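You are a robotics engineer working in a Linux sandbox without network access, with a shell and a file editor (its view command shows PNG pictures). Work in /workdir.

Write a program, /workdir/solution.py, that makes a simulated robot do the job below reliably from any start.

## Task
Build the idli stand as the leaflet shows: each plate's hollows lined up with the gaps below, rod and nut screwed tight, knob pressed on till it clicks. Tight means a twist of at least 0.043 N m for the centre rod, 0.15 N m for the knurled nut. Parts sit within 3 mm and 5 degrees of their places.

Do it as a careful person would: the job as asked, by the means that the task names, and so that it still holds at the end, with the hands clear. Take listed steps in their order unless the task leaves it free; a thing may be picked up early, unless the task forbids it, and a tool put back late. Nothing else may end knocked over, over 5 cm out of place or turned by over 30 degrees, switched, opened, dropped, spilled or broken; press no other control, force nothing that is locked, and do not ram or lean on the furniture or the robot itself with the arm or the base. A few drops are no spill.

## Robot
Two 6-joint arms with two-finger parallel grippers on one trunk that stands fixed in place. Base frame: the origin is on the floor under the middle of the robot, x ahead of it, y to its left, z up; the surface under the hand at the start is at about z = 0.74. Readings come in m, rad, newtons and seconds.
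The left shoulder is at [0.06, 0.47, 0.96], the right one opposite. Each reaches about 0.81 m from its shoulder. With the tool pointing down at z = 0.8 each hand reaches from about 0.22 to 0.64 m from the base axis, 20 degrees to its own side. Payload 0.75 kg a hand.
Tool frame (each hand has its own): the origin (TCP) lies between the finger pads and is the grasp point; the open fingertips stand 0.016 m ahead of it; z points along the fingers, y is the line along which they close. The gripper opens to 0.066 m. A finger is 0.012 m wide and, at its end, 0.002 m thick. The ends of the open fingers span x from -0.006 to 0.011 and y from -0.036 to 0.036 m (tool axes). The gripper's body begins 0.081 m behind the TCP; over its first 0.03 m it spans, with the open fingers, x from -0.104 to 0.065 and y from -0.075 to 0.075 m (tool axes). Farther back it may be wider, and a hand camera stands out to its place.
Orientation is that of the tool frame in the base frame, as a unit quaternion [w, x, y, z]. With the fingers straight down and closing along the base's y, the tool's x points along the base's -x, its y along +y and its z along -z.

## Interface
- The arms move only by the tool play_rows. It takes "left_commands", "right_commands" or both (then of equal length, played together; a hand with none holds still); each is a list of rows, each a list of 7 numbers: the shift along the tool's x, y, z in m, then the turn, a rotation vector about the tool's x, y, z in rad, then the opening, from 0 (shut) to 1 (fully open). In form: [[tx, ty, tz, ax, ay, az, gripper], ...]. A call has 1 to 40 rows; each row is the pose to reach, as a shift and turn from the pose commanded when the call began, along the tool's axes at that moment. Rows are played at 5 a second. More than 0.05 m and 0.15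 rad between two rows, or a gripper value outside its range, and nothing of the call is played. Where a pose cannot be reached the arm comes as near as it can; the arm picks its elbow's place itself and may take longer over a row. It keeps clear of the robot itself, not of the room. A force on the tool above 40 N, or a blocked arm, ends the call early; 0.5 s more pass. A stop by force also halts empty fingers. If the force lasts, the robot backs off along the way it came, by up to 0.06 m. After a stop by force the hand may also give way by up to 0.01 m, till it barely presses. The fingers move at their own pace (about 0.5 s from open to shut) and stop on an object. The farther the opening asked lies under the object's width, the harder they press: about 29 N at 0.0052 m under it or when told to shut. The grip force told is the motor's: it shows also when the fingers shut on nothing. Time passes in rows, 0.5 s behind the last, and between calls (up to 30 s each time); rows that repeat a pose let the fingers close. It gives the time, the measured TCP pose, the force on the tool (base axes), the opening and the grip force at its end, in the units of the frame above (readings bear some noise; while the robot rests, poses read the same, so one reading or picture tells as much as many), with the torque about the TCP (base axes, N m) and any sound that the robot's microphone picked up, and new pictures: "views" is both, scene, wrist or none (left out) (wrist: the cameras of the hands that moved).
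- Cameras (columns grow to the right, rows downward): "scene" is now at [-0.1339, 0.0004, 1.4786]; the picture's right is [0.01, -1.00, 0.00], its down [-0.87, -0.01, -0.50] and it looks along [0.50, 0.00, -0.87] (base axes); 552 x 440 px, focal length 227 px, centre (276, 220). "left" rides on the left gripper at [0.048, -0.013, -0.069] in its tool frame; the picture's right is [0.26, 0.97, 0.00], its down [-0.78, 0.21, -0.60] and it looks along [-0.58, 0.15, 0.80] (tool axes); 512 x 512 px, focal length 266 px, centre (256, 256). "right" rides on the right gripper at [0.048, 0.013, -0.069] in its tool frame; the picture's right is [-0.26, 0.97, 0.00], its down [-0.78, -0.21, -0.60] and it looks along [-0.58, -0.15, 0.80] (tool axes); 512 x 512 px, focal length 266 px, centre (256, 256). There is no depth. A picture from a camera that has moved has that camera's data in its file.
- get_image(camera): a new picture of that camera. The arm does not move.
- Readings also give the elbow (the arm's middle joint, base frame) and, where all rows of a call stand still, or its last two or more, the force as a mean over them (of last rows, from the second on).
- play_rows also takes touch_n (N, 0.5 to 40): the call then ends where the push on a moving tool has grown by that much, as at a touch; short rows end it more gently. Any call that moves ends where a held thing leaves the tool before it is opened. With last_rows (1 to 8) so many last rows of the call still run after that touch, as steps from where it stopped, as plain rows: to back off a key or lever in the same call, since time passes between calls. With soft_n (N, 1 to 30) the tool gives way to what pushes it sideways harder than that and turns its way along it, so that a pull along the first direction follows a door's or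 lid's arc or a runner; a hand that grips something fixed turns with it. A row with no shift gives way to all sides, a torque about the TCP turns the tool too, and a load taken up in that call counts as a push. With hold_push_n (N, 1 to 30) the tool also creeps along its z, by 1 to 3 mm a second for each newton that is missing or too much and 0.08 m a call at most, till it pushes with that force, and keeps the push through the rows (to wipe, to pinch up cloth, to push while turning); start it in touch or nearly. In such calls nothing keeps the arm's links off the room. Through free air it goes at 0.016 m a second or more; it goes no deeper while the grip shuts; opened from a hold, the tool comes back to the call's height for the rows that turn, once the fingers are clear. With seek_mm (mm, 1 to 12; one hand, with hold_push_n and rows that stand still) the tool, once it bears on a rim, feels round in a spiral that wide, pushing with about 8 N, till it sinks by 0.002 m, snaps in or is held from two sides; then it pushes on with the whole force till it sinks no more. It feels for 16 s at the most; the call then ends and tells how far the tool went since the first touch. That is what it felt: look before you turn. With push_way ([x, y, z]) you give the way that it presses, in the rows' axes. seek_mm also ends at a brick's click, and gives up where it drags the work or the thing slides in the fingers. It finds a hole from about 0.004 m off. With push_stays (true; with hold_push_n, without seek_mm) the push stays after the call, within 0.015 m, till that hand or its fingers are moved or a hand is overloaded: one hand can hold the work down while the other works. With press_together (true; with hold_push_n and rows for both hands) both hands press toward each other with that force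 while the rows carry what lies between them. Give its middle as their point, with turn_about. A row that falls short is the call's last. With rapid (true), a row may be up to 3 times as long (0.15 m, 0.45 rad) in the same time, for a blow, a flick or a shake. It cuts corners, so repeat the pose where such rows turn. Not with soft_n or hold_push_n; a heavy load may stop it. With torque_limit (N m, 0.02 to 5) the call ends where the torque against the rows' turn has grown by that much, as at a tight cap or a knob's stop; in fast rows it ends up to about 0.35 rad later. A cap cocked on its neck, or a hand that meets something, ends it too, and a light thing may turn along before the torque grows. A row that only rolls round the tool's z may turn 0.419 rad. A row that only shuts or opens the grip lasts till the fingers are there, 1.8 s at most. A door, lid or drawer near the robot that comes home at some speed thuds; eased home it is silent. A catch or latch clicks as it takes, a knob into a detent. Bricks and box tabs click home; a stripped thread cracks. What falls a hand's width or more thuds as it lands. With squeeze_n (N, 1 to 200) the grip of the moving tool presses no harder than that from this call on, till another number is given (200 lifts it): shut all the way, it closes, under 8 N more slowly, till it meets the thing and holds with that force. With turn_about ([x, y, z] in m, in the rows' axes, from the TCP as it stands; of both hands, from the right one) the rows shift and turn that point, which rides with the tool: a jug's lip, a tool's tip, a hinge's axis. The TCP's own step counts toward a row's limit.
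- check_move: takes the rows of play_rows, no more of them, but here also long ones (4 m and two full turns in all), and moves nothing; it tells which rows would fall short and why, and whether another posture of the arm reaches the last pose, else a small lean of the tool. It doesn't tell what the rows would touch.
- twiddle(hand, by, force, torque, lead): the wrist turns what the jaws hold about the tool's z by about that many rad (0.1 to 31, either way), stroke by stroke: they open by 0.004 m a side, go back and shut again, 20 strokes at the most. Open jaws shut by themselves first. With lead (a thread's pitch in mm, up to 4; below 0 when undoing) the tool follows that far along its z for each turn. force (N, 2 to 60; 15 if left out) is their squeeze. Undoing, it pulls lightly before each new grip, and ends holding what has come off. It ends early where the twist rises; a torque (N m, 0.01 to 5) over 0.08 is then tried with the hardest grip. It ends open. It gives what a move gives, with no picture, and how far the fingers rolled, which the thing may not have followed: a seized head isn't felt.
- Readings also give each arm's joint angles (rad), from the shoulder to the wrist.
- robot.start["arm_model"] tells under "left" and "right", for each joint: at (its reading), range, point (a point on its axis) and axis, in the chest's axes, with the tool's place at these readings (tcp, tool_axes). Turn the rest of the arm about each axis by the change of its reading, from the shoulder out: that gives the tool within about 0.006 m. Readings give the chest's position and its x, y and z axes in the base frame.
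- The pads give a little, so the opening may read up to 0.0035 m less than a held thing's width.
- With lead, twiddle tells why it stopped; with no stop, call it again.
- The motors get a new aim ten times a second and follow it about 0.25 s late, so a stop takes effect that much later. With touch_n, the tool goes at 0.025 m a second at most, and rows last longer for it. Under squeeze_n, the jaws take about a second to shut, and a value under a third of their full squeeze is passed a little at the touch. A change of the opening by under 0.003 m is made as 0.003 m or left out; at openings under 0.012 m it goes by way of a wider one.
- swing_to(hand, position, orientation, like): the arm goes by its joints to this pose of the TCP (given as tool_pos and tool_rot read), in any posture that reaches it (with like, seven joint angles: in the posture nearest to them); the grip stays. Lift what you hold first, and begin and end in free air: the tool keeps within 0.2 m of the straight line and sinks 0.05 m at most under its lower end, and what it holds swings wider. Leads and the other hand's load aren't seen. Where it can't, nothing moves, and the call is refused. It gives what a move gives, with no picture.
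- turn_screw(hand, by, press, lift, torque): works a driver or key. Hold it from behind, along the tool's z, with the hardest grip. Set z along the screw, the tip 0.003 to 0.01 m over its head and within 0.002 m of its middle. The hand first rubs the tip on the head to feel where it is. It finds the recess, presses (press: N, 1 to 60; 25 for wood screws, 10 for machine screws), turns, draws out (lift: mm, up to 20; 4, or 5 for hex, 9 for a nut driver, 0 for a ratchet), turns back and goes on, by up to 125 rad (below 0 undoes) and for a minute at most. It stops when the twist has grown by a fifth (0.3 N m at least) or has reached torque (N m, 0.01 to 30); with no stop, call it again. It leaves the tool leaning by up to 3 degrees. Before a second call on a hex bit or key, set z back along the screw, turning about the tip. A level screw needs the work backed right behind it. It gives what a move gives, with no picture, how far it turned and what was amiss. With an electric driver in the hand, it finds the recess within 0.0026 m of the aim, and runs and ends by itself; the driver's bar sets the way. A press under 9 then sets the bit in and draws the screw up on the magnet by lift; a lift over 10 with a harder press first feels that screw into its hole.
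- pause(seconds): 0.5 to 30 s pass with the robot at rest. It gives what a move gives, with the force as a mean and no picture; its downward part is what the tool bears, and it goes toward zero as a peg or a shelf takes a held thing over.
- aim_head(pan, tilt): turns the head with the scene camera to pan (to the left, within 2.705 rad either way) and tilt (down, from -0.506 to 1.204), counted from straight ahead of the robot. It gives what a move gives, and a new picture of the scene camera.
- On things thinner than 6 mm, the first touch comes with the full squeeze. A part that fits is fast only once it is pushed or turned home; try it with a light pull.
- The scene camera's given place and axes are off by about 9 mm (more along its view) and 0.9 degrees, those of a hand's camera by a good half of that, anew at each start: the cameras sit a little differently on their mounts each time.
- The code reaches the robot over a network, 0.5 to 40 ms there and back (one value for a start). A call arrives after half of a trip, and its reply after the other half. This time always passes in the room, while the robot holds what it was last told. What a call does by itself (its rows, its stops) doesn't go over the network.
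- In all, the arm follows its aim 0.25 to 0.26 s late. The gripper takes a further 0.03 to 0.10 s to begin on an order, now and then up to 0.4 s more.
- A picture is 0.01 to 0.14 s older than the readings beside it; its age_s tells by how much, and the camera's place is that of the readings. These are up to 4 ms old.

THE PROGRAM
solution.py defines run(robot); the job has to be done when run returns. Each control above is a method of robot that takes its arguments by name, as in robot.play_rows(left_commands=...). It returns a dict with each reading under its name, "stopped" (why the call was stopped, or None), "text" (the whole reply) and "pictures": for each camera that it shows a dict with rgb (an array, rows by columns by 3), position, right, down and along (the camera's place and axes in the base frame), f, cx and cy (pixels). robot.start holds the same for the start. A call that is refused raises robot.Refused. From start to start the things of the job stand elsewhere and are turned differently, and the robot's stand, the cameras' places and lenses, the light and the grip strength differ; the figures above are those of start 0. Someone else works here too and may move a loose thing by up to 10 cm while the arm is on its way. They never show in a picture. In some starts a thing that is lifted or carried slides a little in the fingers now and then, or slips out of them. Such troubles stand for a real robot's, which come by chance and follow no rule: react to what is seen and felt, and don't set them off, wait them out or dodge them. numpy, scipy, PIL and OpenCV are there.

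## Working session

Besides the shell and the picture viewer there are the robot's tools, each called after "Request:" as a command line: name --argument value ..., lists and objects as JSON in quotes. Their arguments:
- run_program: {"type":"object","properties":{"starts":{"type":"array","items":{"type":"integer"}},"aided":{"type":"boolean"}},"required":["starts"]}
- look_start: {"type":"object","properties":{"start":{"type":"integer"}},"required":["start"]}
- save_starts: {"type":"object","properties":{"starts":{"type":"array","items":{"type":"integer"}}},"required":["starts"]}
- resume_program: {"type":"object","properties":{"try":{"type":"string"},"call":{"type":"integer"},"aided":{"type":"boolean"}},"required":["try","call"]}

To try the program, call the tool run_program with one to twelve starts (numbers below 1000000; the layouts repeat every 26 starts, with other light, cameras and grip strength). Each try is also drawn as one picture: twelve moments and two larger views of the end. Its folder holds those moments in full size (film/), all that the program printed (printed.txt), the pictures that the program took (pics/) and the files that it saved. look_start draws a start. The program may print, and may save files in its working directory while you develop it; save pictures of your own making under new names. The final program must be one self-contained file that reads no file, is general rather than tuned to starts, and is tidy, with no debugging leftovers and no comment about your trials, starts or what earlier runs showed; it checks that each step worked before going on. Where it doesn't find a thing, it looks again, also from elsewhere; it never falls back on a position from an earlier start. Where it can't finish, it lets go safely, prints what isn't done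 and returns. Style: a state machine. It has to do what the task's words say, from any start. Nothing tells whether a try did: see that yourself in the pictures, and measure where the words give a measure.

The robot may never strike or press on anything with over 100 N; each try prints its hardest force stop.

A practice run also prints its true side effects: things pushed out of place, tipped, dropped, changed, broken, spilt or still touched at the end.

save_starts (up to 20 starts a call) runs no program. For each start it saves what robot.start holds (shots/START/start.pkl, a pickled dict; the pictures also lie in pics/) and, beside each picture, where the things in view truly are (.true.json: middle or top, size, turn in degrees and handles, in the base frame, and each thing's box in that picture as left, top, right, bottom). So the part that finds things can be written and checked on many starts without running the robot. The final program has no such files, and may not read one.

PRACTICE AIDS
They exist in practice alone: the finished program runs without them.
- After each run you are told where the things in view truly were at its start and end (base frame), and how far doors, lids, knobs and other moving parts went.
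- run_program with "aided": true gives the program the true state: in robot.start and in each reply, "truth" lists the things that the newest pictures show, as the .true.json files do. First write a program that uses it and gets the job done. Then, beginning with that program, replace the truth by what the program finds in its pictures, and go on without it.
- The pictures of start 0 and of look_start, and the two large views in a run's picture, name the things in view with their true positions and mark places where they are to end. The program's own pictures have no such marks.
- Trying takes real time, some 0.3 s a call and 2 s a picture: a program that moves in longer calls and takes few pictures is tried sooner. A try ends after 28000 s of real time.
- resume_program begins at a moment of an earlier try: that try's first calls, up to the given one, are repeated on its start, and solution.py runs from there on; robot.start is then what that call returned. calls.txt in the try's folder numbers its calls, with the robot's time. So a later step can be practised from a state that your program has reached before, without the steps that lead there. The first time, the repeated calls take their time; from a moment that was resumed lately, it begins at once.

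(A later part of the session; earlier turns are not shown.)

```bash
cd /workdir && wc -l src/*.py && cat src/60_job.py
```

```text
    20 src/00_head.py
   125 src/10_kin.py
    60 src/15_view.py
   250 src/20_arm.py
   140 src/30_calib.py
   189 src/35_parts.py
   136 src/37_fit.py
   136 src/38_find.py
    89 src/40_route.py
   294 src/45_plan.py
   186 src/50_hands.py
   504 src/60_job.py
  2129 total


# ------------------------------------------------------------ state machine

LEAD = 1.25 * MM                             # of both threads
MOST_TROUBLES, MOST_DETOURS = 7, 16          # in a row, without any headway


class State(Enum):
    CALIBRATE = auto()
    SURVEY = auto()
    CHOOSE = auto()
    EXAMINE = auto()
    PICK = auto()
    SET_DOWN = auto()
    PLANT_ROD = auto()
    THREAD = auto()
    INSPECT = auto()
    ALIGN = auto()
    SCREW = auto()
    TIGHTEN_ROD = auto()
    TIGHTEN_NUT = auto()
    PRESS = auto()
    RECOVER = auto()
    FINISH = auto()
    DONE = auto()


class Job:
    """The states; each does one step, checks it and names the next."""

    def __init__(self, robot):
        self.robot = robot
        self.arms = [Arm(robot, side) for side in SIDES]
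        self.world = self.site = self.plan = self.hold = self.views = None
        self.working = None                  # the arm that is not parked
        self.witness = None                  # the arm that last saw the stand
        self.unchecked = None                # the part that was put on or turned since then
        self.fast = []                       # the parts that have been screwed tight or pressed home
        self.rod_in_socket = True
        self.troubles = self.detours = 0     # since the last headway

    def use(self, arm):
        """Park the other arm, so that only one is over the board."""
        if self.working not in (None, arm):
            travel(self.working, self.world, PARKED)
            arm.sync()
        self.working = arm
        return arm

    def nearest(self, place):
        return min(self.arms, key=lambda arm: flat(place - SHOULDER[arm.side]))

    def calibrate(self):
        """Find the board, and learn from pictures of it where the hands and their cameras truly are."""
        for arm in self.arms:
            arm.sync()
        for arm in self.arms:
            arm.follow(arm.joint_path(arm.aim, PARKED))
        for pan, tilt in GLANCES:
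            picture = self.robot.aim_head(pan=pan, tilt=tilt)["pictures"]["scene"]
            board = find_board(View(picture, np.array(picture["position"]), camera_axes(picture)))
            if board is not None:
                break
        else:
            raise Trouble("the board is not to be seen")
        self.views = []
        for arm in self.arms:
            for q in SURVEY + RANDOM.uniform(-0.05, 0.05, SURVEY.shape) * (self.troubles > 0):
                arm.follow(arm.joint_path(arm.aim, q))
                self.views.append(arm.look())
            arm.follow(arm.joint_path(arm.aim, PARKED))
        board, miss = calibrate(self.views, board)
        if miss > 1.0:
            raise Trouble("the pictures of the board don't agree")
        self.world = World(board)
        return State.SURVEY

    def tour(self):
        """Pictures of the whole table, each time from somewhat other places."""
        views = []
        for arm in sorted(self.arms, key=lambda arm: arm is not self.working):
            self.use(arm).opening = FULL_OPENING
            for q in SURVEY + RANDOM.uniform(-0.06, 0.06, SURVEY.shape):
                if route(arm, self.world, q):
                    travel(arm, self.world, q)
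                    views.append(arm.look())
        return views

    def survey(self):
        """Find the fixtures and every part that is not yet built in."""
        world = self.world
        views, self.views = self.views or self.tour(), None
        for view in views:
            hide(view, world.built)
        wanted = ORDER[len(world.built):]
        table = Map(world, views)
        known = [part for part in world.loose if part.kind in GREY]
        world.front, world.loose, world.posts = table.table_front(), [], world.posts[:0]
        for kind in (PLATE, FOOT, SOCKET, SLEEVE):
            world.loose += table.sightings(kind, 1 if kind is SOCKET else wanted.count(kind))
        world.posts = table.leaflet()
        greys = table.sightings(NUT, 6)
        world.loose += greys
        world.posts = np.vstack([world.posts, table.pegs()])
        for socket in [part for part in world.loose if part.kind is SOCKET]:
            world.loose.remove(socket)
            world.posts = np.vstack([world.posts, [*socket.pos[:2], SOCKET.radius, socket.pos[2] + SOCKET.above]])
            world.loose += [Part(ROD, at_height(socket.pos, BOARD_Z + ROD.rest))] * self.rod_in_socket
        found = [part for part in known if any(flat(part.pos - guess.pos) < 8 * MM for guess in greys)]
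        unknown = [guess for guess in greys if all(flat(part.pos - guess.pos) >= 8 * MM for part in found)]
        found += self.tell_apart(unknown, [kind for kind in GREY if kind in wanted and all(p.kind is not kind for p in found)])
        world.loose = [part for part in world.loose if part not in greys] + found
        return State.CHOOSE

    def close_looks(self, place):
        """Two close pictures of a place, from different sides."""
        arm = self.use(self.nearest(place))
        first = look_at(arm, self.world, place, 0.15)
        return [first, look_at(arm, self.world, place, 0.15, first)]

    def tell_apart(self, guesses, kinds):
        """Look closely at the small grey things, the likeliest first, till these kinds are among them."""
        fits, best = [], []
        for guess in sorted(guesses[:len(kinds)], key=lambda part: part.pos[1]) + guesses[len(kinds):]:
            if len(best) == len(kinds):
                break
            views = self.close_looks(guess.pos)
            fits.append({kind: locate(self.world, kind, guess.pos, views) for kind in kinds})
            choices = [[fit[kind] for fit, kind in zip(order, kinds) if fit and fit[kind].match > 2 * LEAST_MATCH]
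                       for order in itertools.permutations(fits + [None] * (len(kinds) - 1), len(kinds))]
            best = max(choices, key=lambda parts: sum(part.score for part in parts))
        return best

    def choose(self):
        """Decide what comes next."""
        world, self.detours = self.world, self.detours + 1
        last = world.built[-1].kind if world.built else None
        if last in (ROD, NUT, KNOB) and last not in self.fast:
            return State.PRESS if last is KNOB else State.SCREW
        if last is KNOB:
            return State.FINISH
        if last and abs(self.misturn()) > 2.5 * DEG:
            return State.ALIGN
        self.site = self.site or choose_site(self.arms, world)
        self.plan = clearing_plan(self.arms, world, self.site)
        if self.plan:
            return State.PICK
        kind = ORDER[len(world.built)]
        parts = [part for part in world.loose if part.kind is kind]
        if not parts:
< truncated lines 212-252 >
...ld = self.plan, self.plan.arm, self.world
        options = grasps(arm, world, old.part)
        for option in options:
            option.cost += 0.7 * np.linalg.norm(vector_of(old.rot.T @ option.rot))
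        plan = cheapest(world, options, old.goals, old.rise)
        if plan is not None:
            plan.final, self.plan = old.final, plan
        return plan

    def pick(self):
        """Look at the part from afar and from just over it, take it and lift it."""
        world, part, arm = self.world, self.plan.part, self.use(self.plan.arm)
        if world.built and self.plan.final and self.witness is not arm:
            self.see_stand(arm)
        low = at_height(part.pos, min(part.pos[2], BOARD_Z + 0.02))
        views = [look_at(arm, world, low, {PLATE: 0.21, FOOT: 0.21, ROD: 0.26}.get(part.kind, 0.15))]
        for _ in range(4):
            self.sight(part, views)
            plan = self.replan()
            if plan is None:
                if len(views) > 1:
                    return State.CHOOSE
                views.append(look_at(arm, world, low, 0.17, views[0]))
                continue
            hover = plan.pos + (HOVER + 15 * MM * (part.kind is ROD)) * UP
            if np.linalg.norm(hover - arm.pos) < 15 * MM and np.linalg.norm(vector_of(arm.rot.T @ plan.rot)) < 0.3:
                break
            arm.opening = opening_for(part.kind) + 20 * MM
            go_to(arm, world, hover, plan.rot)
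            views = views[:2] + [arm.look()]
        else:
            raise Trouble("the pose of the %s is unclear" % part.kind.name)
        hold = close_on(arm, part, plan.pos, plan.rot)
        tug(arm, part.kind)
        world.loose.remove(part)
        self.hold, arm.heard = hold, ""
        self.rod_in_socket &= part.kind is not ROD
        arm.line(plan.pos + HOVER * UP, plan.rot, step=0.01)
        check_hold(arm, part.kind)
        if not plan.final or part.kind is FOOT:
            return State.SET_DOWN
        return State.PLANT_ROD if part.kind is ROD else State.THREAD

    def bring(self, goals, rise):
        """Carry the held part to that far over the handiest of the goals, and see how it is held.

        Gives this goal and the picture.
        """
        arm, kind = self.plan.arm, self.hold.kind
        _, goal = placing(arm, self.world, self.hold, goals, rise)
        if goal is None:
            raise Trouble("there is no way to place the %s" % kind.name)
        pos, rot = tool_for(self.hold, goal)
        pos = pos + rise * UP
        if kind is ROD and self.plan.final:
            pos = pos + between_legs(self.world.built[0], pos + rot @ arm.mount[0], goal.pos + (rise - 0.13) * UP)
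        go_to(arm, self.world, pos, rot, self.hold)
        check_hold(arm, kind)
        view = arm.look()
        self.hold = seen_hold(self.hold, view)
        return goal, view

    def set_down(self):
        """Put the held part on the board."""
        arm = self.plan.arm
        goal, _ = self.bring(self.plan.goals, HOVER)
        pos, rot = tool_for(self.hold, goal)
        arm.line(pos + 6 * MM * UP, rot, step=0.012)
        arm.settle(pos + 5 * MM * UP, rot, within=(2 * MM,) * 3)
        lower(arm, pos - 2 * MM * UP, rot, step=3 * MM)
        check_hold(arm, goal.kind)
        goal.pos = at_height(arm.point(self.hold.pos), goal.pos[2])
        self.hold = None
        (self.world.built if self.plan.final else self.world.loose).append(goal)
        let_go(arm)
        return State.INSPECT if self.plan.final else State.CHOOSE

    def foot_hangs(self, arm, view):
        """Whether the picture shows the foot on the held rod's stud rather than on the board."""
        foot, rod = self.world.built[0], carried(self.hold, arm.pos, arm.rot)
        hide(view, [rod], 0)
        down, up = (search([Part(FOOT, pos, foot.rot)], [view], [0.006, 0.006, 0.001, 0.03, 0.03, 0.1], 1200)
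                    for pos in (foot.pos, rod.pos - rod.axis * (ROD.below + FOOT.above)))
        return up.score > down.score and up.match > LEAST_MATCH

    def plant_rod(self):
        """Set the rod's stud into the foot; it has caught when the foot rises with it."""
        arm, world, foot = self.plan.arm, self.world, self.world.built[0]
        for aim in np.vstack([np.zeros(3), aims(4, 2 * MM)]):
            goal, view = self.bring(turned(seat(world.built, ROD)[0]), HOVER)
            if not self.foot_hangs(arm, view):
                self.see_stand(arm, view)
                goal.pos = at_height(foot.pos, goal.pos[2]) + aim
                pos, rot = tool_for(self.hold, goal)
                arm.line(at_height(pos, arm.pos[2] - 3 * MM), rot, step=0.012)
                lower(arm, pos + 8 * MM * UP, rot, step=6 * MM)
                lower(arm, pos - 8 * MM * UP, rot, step=3 * MM)
                self.hold.pos -= self.hold.axis * (arm.pos[2] - pos[2])
                arm.line(arm.pos + 20 * MM * UP, rot, step=0.006)
                check_hold(arm, ROD)
                if not self.foot_hangs(arm, arm.look()):
                    continue
            pos, rot = tool_for(self.hold, goal)
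            lower(arm, pos - 1 * MM * UP, rot, step=5 * MM)
            self.hold = None
            world.built.append(goal)
            let_go(arm)
            return State.SCREW
        raise Trouble("the rod doesn't catch in the foot")

    def thread(self):
        """Lower the held part over the rod's tip till it is felt to sit where it belongs."""
        arm, world, kind = self.plan.arm, self.world, self.hold.kind
        target, rise = seat(world.built, kind)
        for aim in aims(3, 2.5 * MM):
            goal, _ = self.bring(turned(target), rise + 25 * MM)
            pos, rot = tool_for(self.hold, goal)
            seated = slide_on(arm, pos + aim, rot, rise)
            check_hold(arm, kind)
            if seated:
                self.hold, self.unchecked = None, goal
                world.built.append(goal)
                let_go(arm)
                return State.INSPECT
            arm.line(pos + (rise + 25 * MM) * UP, rot, step=0.008)
        raise Trouble("the %s doesn't go down the rod" % kind.name)

    def inspect(self):
        """Look at the stand; a part that has just been put on has to show on it."""
        world, arm = self.world, self.working
        view = look_at(arm, world, world.widest().pos, 0.21)
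        if world.built[-1] is self.unchecked and not on_stand(self.unchecked, view):
            raise Trouble("the %s is not on the rod" % world.built.pop().kind.name)
        self.see_stand(arm, view)
        return State.CHOOSE

    def misturn(self):
        """How far the top plate has to turn to lie right, as long as it is free to."""
        built = self.world.built
        if built[-1].kind not in (PLATE, SLEEVE):
            return 0.0
        level = len(built) - 1 - (built[-1].kind is SLEEVE)
        return wrap(seat(built[:level], PLATE)[0].yaw - built[level].yaw, PLATE.period)

    def align(self):
        """Turn the top plate on the rod till its hollows lie over the gaps below."""
        world, plate = self.world, self.world.widest()
        goal = Part(PLATE, plate.pos, rot_z(self.misturn()) @ plate.rot)
        plan = swinging_grasp(self.arms, world, plate, self.misturn() + np.array([-0.3, 0.3]))
        arm = self.use(plan.arm)
        if self.witness is not arm:
            self.see_stand(arm)
            return State.CHOOSE
        arm.opening = opening_for(PLATE) + 20 * MM
        go_to(arm, world, plan.pos + HOVER * UP, plan.rot)
        self.see_stand(arm, arm.look())
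        pos, self.unchecked = plan.pos + plate.pos - goal.pos, plate
        hold = close_on(arm, plate, pos, plan.rot)
        arm.line(pos + 7 * MM * UP, plan.rot)
        seen = carried(seen_hold(hold, arm.look()), pos, plan.rot)      # the closing fingers may have spun it
        turn = rot_z(wrap(goal.yaw - seen.yaw, PLATE.period))
        pos, rot = plate.pos + turn @ (pos - plate.pos), turn @ plan.rot
        arm.line(pos + 5 * MM * UP, rot, step=0.01)
        lower(arm, pos - 2 * MM * UP, rot, step=3 * MM)
        plate.rot = goal.rot
        let_go(arm)
        return State.INSPECT

    def screw(self):
        """Run the rod or the nut down its thread, stroke by stroke."""
        world, part = self.world, self.world.built[-1]
        arm = self.use(self.nearest(part.pos))
        if self.witness is not arm or part.kind is ROD:
            self.see_stand(arm)
        home = seat(world.built[:-1], part.kind)[0].pos[2] - THREAD_RUN
        pos, rot = from_above(arm, part)
        arm.opening = 2 * part.kind.radius + 10 * MM
        go_to(arm, world, at_height(pos, BOARD_Z + ROD_TOP + 28 * MM), rot)
        arm.line(pos + 3 * MM * UP, rot, step=0.008)
        if part.kind is NUT:
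            arm.settle(pos, rot)
            arm.grip(0)
            if holds(arm, ROD):
                raise Trouble("the %s is not on the rod" % world.built.pop().kind.name)
        tight = False
        while part.pos[2] - home > LEAD / 10 and not tight:
            turn, tight = stroke(arm, part, min((part.pos[2] - home) / LEAD * 2 * np.pi, 2 * STROKE), FAST_STEP)
            part.pos[2] -= turn / (2 * np.pi) * LEAD
        if part.pos[2] - home > 2 * LEAD:
            raise Trouble("the %s jams before it is home" % part.kind.name)
        part.pos[2] = home
        return State.TIGHTEN_ROD if part.kind is ROD else State.TIGHTEN_NUT

    def tighten_rod(self):
        """Turn the rod by its collar till it is tight, and on to its stop, so that the nut can't drag it round later."""
        world, rod, arm = self.world, self.world.built[-1], self.working
        let_go(arm)
        for _ in range(2):
            self.see_stand(arm)
            collar = Part(COLLAR, at_height(rod.pos, BOARD_Z + COLLAR_TOP - 3 * MM))
            plan = swinging_grasp([arm], world, collar, [-COLLAR_TURN])
            arm.opening = opening_for(COLLAR)
            go_to(arm, world, plan.pos + HOVER * UP, plan.rot)
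            close_on(arm, collar, plan.pos, plan.rot)
            spare = COLLAR_TURN - swivel(arm, collar.pos, COLLAR_TURN, torque_limit=TIGHT[ROD] * TWIST_MARGIN)
            tight = spare > COLLAR_TURN / 2
            if tight:
                swivel(arm, collar.pos, spare)
                self.fast.append(ROD)
            let_go(arm)
            if tight:
                return State.INSPECT
        rod.pos[2] += LEAD
        raise Trouble("the rod doesn't get tight")

    def tighten_nut(self):
        """Turn the nut on slowly, till two strokes have ended at the twist that is asked for."""
        nut, arm = self.world.built[-1], self.working
        tight_strokes = 0
        for _ in range(5):
            tight_strokes += stroke(arm, nut, 39 * SLOW_STEP, SLOW_STEP)[1]
            if tight_strokes == 2:
                self.fast.append(NUT)
                let_go(arm)
                return State.INSPECT
        nut.pos[2] += LEAD
        raise Trouble("the nut doesn't get tight")

    def press(self):
        """Push on the knob with the shut fingers, harder and harder till it is heard to snap home."""
        knob = self.world.built[-1]
        arm = self.use(self.nearest(knob.pos))
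        if self.witness is not arm:
            self.see_stand(arm)
        rot = tool_rot(bearing(knob.pos - SHOULDER[arm.side]), 0.3)
        pos = knob.pos + KNOB.above * UP - rot @ FINGER_END
        arm.opening = 0
        go_to(arm, self.world, pos + 25 * MM * UP, rot)
        arm.line(pos + 6 * MM * UP, rot, step=0.008)
        arm.settle(pos + 4 * MM * UP, rot, within=(1 * MM,) * 3)
        if lower(arm, pos - 9 * MM * UP, rot):
            raise Trouble("the %s is not on the rod" % self.world.built.pop().kind.name)
        touching = arm.q.copy()
        for force in (12, 16, 20, 24, 28):
            arm.bear_down(force, touching)
            if "snap" in arm.heard + self.plan.arm.heard:
                self.fast.append(KNOB)
                let_go(arm)
                arm.opening = FULL_OPENING
                return State.CHOOSE
        raise Trouble("the knob doesn't click")

    def recover(self):
        """Draw back and put down what is still in the fingers; else look for it on the rod, or at everything afresh."""
        arm, world, hold = self.working, self.world, self.hold
        self.witness = None
        if world is None:
            return State.CALIBRATE
        part = hold and carried(hold, arm.pos, arm.rot)
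        at_rod = hold and len(world.built) > 1 and flat(part.pos - world.built[0].pos) < 0.02
        if hold and holds(arm, hold.kind):
            rise = BOARD_Z + (ROD_TOP if at_rod else 0.03) + part.kind.rest + 15 * MM - part.pos[2]
            if rise > 0:
                arm.line(arm.pos + rise * UP, arm.rot, step=0.008)
            if part.kind in (ROD, WASHER) and self.plan.final:      # these are hard to take up from the board
                return State.PLANT_ROD if part.kind is ROD else State.THREAD
            self.plan = way_down(world, self.plan, hold, self.site)
            return State.SET_DOWN
        self.hold = None
        if at_rod:
            self.unchecked = seat(world.built, part.kind)[0]
            world.built.append(self.unchecked)
        if arm is not None:
            let_go(arm)
        return State.INSPECT if at_rod else State.SURVEY

    def finish(self):
        """Put down what is still held, take the hands out of the way, and tell what is left undone."""
        built = self.world.built if self.world else []
        undone = [part.kind.name + " not made fast" for part in built if part.kind in (ROD, NUT, KNOB) and part.kind not in self.fast]
        undone += [kind.name + " not put on" for kind in ORDER[len(built):]]
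        if undone:
            print("Not done:", ", ".join(undone))
        arm = self.working
        if arm and not arm.opening:
            with contextlib.suppress(Trouble, self.robot.Refused):
                lower(arm, at_height(arm.pos, BOARD_Z + 0.015), arm.rot, step=6 * MM)
            with contextlib.suppress(Trouble, self.robot.Refused):
                let_go(arm)
        if arm:
            with contextlib.suppress(Trouble, self.robot.Refused):
                travel(arm, self.world, PARKED)
        return State.DONE

    def headway(self):
        return len(self.world.built) + len(self.fast) if self.world else 0

    def run(self, state=State.CALIBRATE):
        while state is not State.DONE:
            before = self.headway()
            try:
                state = getattr(self, state.name.lower())()
            except (Trouble, self.robot.Refused) as trouble:
                print("%s: %s" % (state.name, trouble))
                self.troubles, state = self.troubles + 1, State.RECOVER
            if self.headway() > before:
                self.troubles = self.detours = 0
            if (self.troubles > MOST_TROUBLES or self.detours > MOST_DETOURS) and state is not State.DONE:
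                state = State.FINISH


def run(robot):
    Job(robot).run()
```

```bash
cd /workdir && cat src/50_hands.py
```

```text
# ----------------------------------------------------------------- handling

TIGHT = {ROD: 0.043, NUT: 0.15}              # N m
TWIST_MARGIN = 1.45                          # the twist is read roughly, so this much more is asked for
BEARING = 5.5                                # N; this keeps the foot from turning along
FAST_STEP, SLOW_STEP = 0.4, 0.03             # rad a row; after a stop in fast rows the wrist swings back
STROKE = 2.7                                 # how far the wrist rolls to either side when screwing
TOUCH = 5.5                                  # N; friction alone reads as less while an arm sinks
PAD_GIVE = 1.2 * MM                          # the opening reads this much less than a held part's width
FINGER_END = np.array([9, 0, 16]) * MM       # the corner of the shut fingers that presses


def load_of(hold):
    """Spheres that fill a held part, in the tool frame."""
    spheres = hold.spheres()
    return np.c_[hold.pos + spheres[:, :3] @ hold.rot.T, spheres[:, 3]]


def go_to(arm, world, pos, rot, hold=None):
    goal = arm.joints_for(pos, rot)
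    if goal is None:
        raise Trouble("a pose is out of reach")
    travel(arm, world, goal, hold and load_of(hold))


def look_at(arm, world, target, distance, earlier=None):
    """A close picture of the target: from above, or from well aside of an earlier one."""
    def cost(choice):
        q, ray = choice
        aspect = angle_between(ray, -UP) if earlier is None else abs(angle_between(ray, target - earlier.pos) - 0.7)
        return 2 * aspect + 0.3 * np.abs(q - arm.aim).max() + 0.2 * abs(q[5])

    arm.opening = FULL_OPENING
    for farther in (0.0, 0.05, 0.1):
        for q, _ in sorted(viewpoints(arm, world, target, distance + farther), key=cost)[:8]:
            if route(arm, world, q):
                travel(arm, world, q)
                return arm.look()
    raise Trouble("the %s arm finds no place to look from" % arm.side)


def holds(arm, kind, within=2.5 * MM):
    return abs(arm.gap + PAD_GIVE - 2 * kind.radius) < within


def check_hold(arm, kind, **within):
    if not holds(arm, kind, **within):
        raise Trouble("the %s is not in the fingers" % kind.name)


def close_on(arm, part, pos, rot):
    """Come down on the part with the fingers just wide enough, and shut them; gives the hold."""
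    arm.opening = opening_for(part.kind)
    arm.line(pos + 20 * MM * UP, rot, step=0.012)
    arm.settle(pos + 20 * MM * UP, rot, within=(1.5 * MM, 1.5 * MM, 2.5 * MM))
    arm.line(pos + 3 * MM * UP, rot, step=0.007)
    arm.settle(pos + 0.5 * MM * UP, rot)
    arm.grip(0)
    check_hold(arm, part.kind, within=1.7 * MM)
    return hold_of(part, arm.pos, arm.rot)


def tug(arm, kind):
    """Raise the part that the fingers have closed on just a little; it may be caught on something."""
    pos = arm.pos
    arm.line(pos + 20 * MM * UP, arm.rot, step=0.007, free=False)
    if arm.pos[2] - pos[2] < 5 * MM:
        raise Trouble("the %s doesn't come free" % kind.name)


def seen_hold(hold, view):
    """The hold as this picture of the hand shows it. Now and then a part slides down or pivots between the pads."""
    views, grip = [hand_view(view)], GRIP - hold.pos
    slide, pivot = (30, 0.1) if hold.kind is ROD else (9, 0.3)
    doubt = np.array([0.5 * MM, 0.2 * MM, 0.5 * MM, 0.005, 0.03, 0.1 * (hold.kind.period > 0)])
    slid = [Part(hold.kind, GRIP - rot_y(angle) @ (grip + hold.axis * way * MM), rot_y(angle) @ hold.rot)
            for way in range(-3, slide + 1) for angle in np.linspace(-pivot, pivot, 21)]
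    kept = polish(search([hold], views, doubt * [2, 1, 2, 1, 0.5, 4], 500), views, doubt, hold)
    found = polish(search(slid, views, doubt * [1, 1, 1, 1, 0.4, 3], 3000), views, doubt)
    if found.score > kept.score + 15 and found.match > 3 * LEAST_MATCH:
        return found
    return kept if kept.match > LEAST_MATCH else hold


def on_stand(part, view):
    """Whether the picture bears out that the part is on the stand. The washer shows by hiding the sleeve under it."""
    if part.kind in (SLEEVE, WASHER):
        top = part.pos + part.kind.above * UP + np.vstack([ring(12) * 6 * MM, ring(8) * 4 * MM])
        return (sample(layers(view, "brass"), view.project(top))[:, 0].mean() > 0.15) == (part.kind is SLEEVE)
    return part.kind is not PLATE or level_fit(part, view).match > 0


def between_legs(foot, eye, collar):
    """The least shift of the hand that shows the rod's collar against the felt, not against the foot."""
    behind = collar + (collar - eye) * (collar[2] - BOARD_Z) / (eye[2] - collar[2])
    spots = [foot.pos + 0.05 * heading(foot.yaw + a * DEG) for a in (60, 180, 300)]
    return min((at_height(spot - behind, 0) for spot in spots), key=flat)


def lower(arm, pos, rot, step=2 * MM):
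    """Step down till the tool is at this height, steering it after each free step; False if something holds it up."""
    z = arm.pose_at(arm.aim)[0][2]
    stalled = arm.pos[2] - z > 6 * MM
    while arm.pos[2] > pos[2] + 0.5 * MM:
        before, drop = arm.pos[2], np.clip(z - pos[2], 2 * MM, step)
        if before - z > 12 * MM or (stalled and arm.push > TOUCH) or arm.joints_for(at_height(pos, z - drop), rot) is None:
            return False
        z -= drop
        arm.line(at_height(pos, z), rot, step=max(step / 2, 4 * MM), free=False)
        stalled = before - arm.pos[2] < drop / 2
        if not stalled and arm.push < TOUCH:
            arm.learn()
            z = arm.pos[2]
    return True


def work_down(arm, pos, rot, step):
    """Lower a part on the rod; where it sits up on an edge, stir it lightly in widening circles till it slips on."""
    for radius in np.array([1.0, 1.7, 2.5]) * MM:
        if lower(arm, pos, rot, step):
            return True
        centre = at_height(pos, max(arm.pose_at(arm.aim)[0][2], arm.pos[2] - 4 * MM))
        circle = np.vstack([ring(8) * radius * np.minimum(np.arange(1, 9) / 3, 1)[:, None], np.zeros(3)])
        path = [arm.joints_for(centre + offset, rot) for offset in circle]
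        arm.follow([q for q in path if q is not None])
    return lower(arm, pos, rot, step)


def slide_on(arm, pos, rot, rise):
    """Bring the held part over the rod's tip and down to its seat, rise lower; tells whether it got there."""
    for height, step in ((rise + 6 * MM, 5 * MM), (rise - 7 * MM, 3 * MM), (rise - 30 * MM, 6 * MM),
                         (14 * MM, 25 * MM), (3 * MM, 4 * MM)):
        if not work_down(arm, pos + max(height, 3 * MM) * UP, rot, step):
            break
    else:
        lower(arm, pos - 5 * MM * UP, rot, step=3 * MM)
    return -4 * MM < arm.pos[2] - pos[2] < min(10 * MM, rise - 5 * MM)


def aims(count, radius):
    """Offsets for one try after another: none at first, and then all round."""
    return np.vstack([np.zeros(3), ring(count) @ rot_z(RANDOM.uniform(0, 2 * np.pi)) * radius])


def let_go(arm):
    """Ease off, open the fingers and draw them clear."""
    arm.bear_down(0, arm.q)
    if not arm.opening:
        arm.grip(arm.gap + 16 * MM)
    back = unit(UP - arm.rot[:, 2]) if arm.rot[2, 2] > -0.9 else UP
    for way, distance in ((back, HOVER), (UP, HOVER), (UP, HOVER / 2)):
        path = arm.line_path(arm.aim, arm.pos + way * distance, arm.rot, step=0.012)
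        if path:
            arm.follow(path)
            arm.learn()
            return


def from_above(arm, part):
    """The pose in which a stroke on the rod or the nut begins."""
    rot = tool_rot(bearing(part.pos - SHOULDER[arm.side]), 0, -STROKE)
    return part.pos + UP * (GRIP[2] + (8 * MM if part.kind is ROD else 1.5 * MM)), rot


def stroke(arm, part, span, step):
    """Screw the part in by span, bearing down so that the foot stays; gives the turn, and whether it was too tight."""
    arm.settle(*from_above(arm, part))
    arm.grip(0)
    check_hold(arm, part.kind)
    start = arm.rolled
    arm.bear_down(BEARING, arm.q)
    tight = bool(arm.roll(span, step, torque_limit=TIGHT[part.kind] * TWIST_MARGIN)["stopped"])
    arm.bear_down(0, arm.q)
    turn = arm.rolled - start
    arm.grip(2 * part.kind.radius + 10 * MM)
    arm.roll(-turn)
    return turn, tight


def swivel(arm, centre, span, **options):
    """Swing the tool slowly round an upright axis, the way that screws in, bearing down; gives the turn."""
    start, turns = arm.rot, [rot_z(-angle) for angle in np.arange(1, span / SLOW_STEP) * SLOW_STEP]
    path = [arm.joints_for(centre + turn @ (arm.pos - centre), turn @ arm.rot) for turn in turns]
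    arm.bear_down(BEARING, arm.q)
    arm.follow(list(itertools.takewhile(lambda q: q is not None, path)), force=BEARING, **options)
    return vector_of(start @ arm.rot.T)[2]
```

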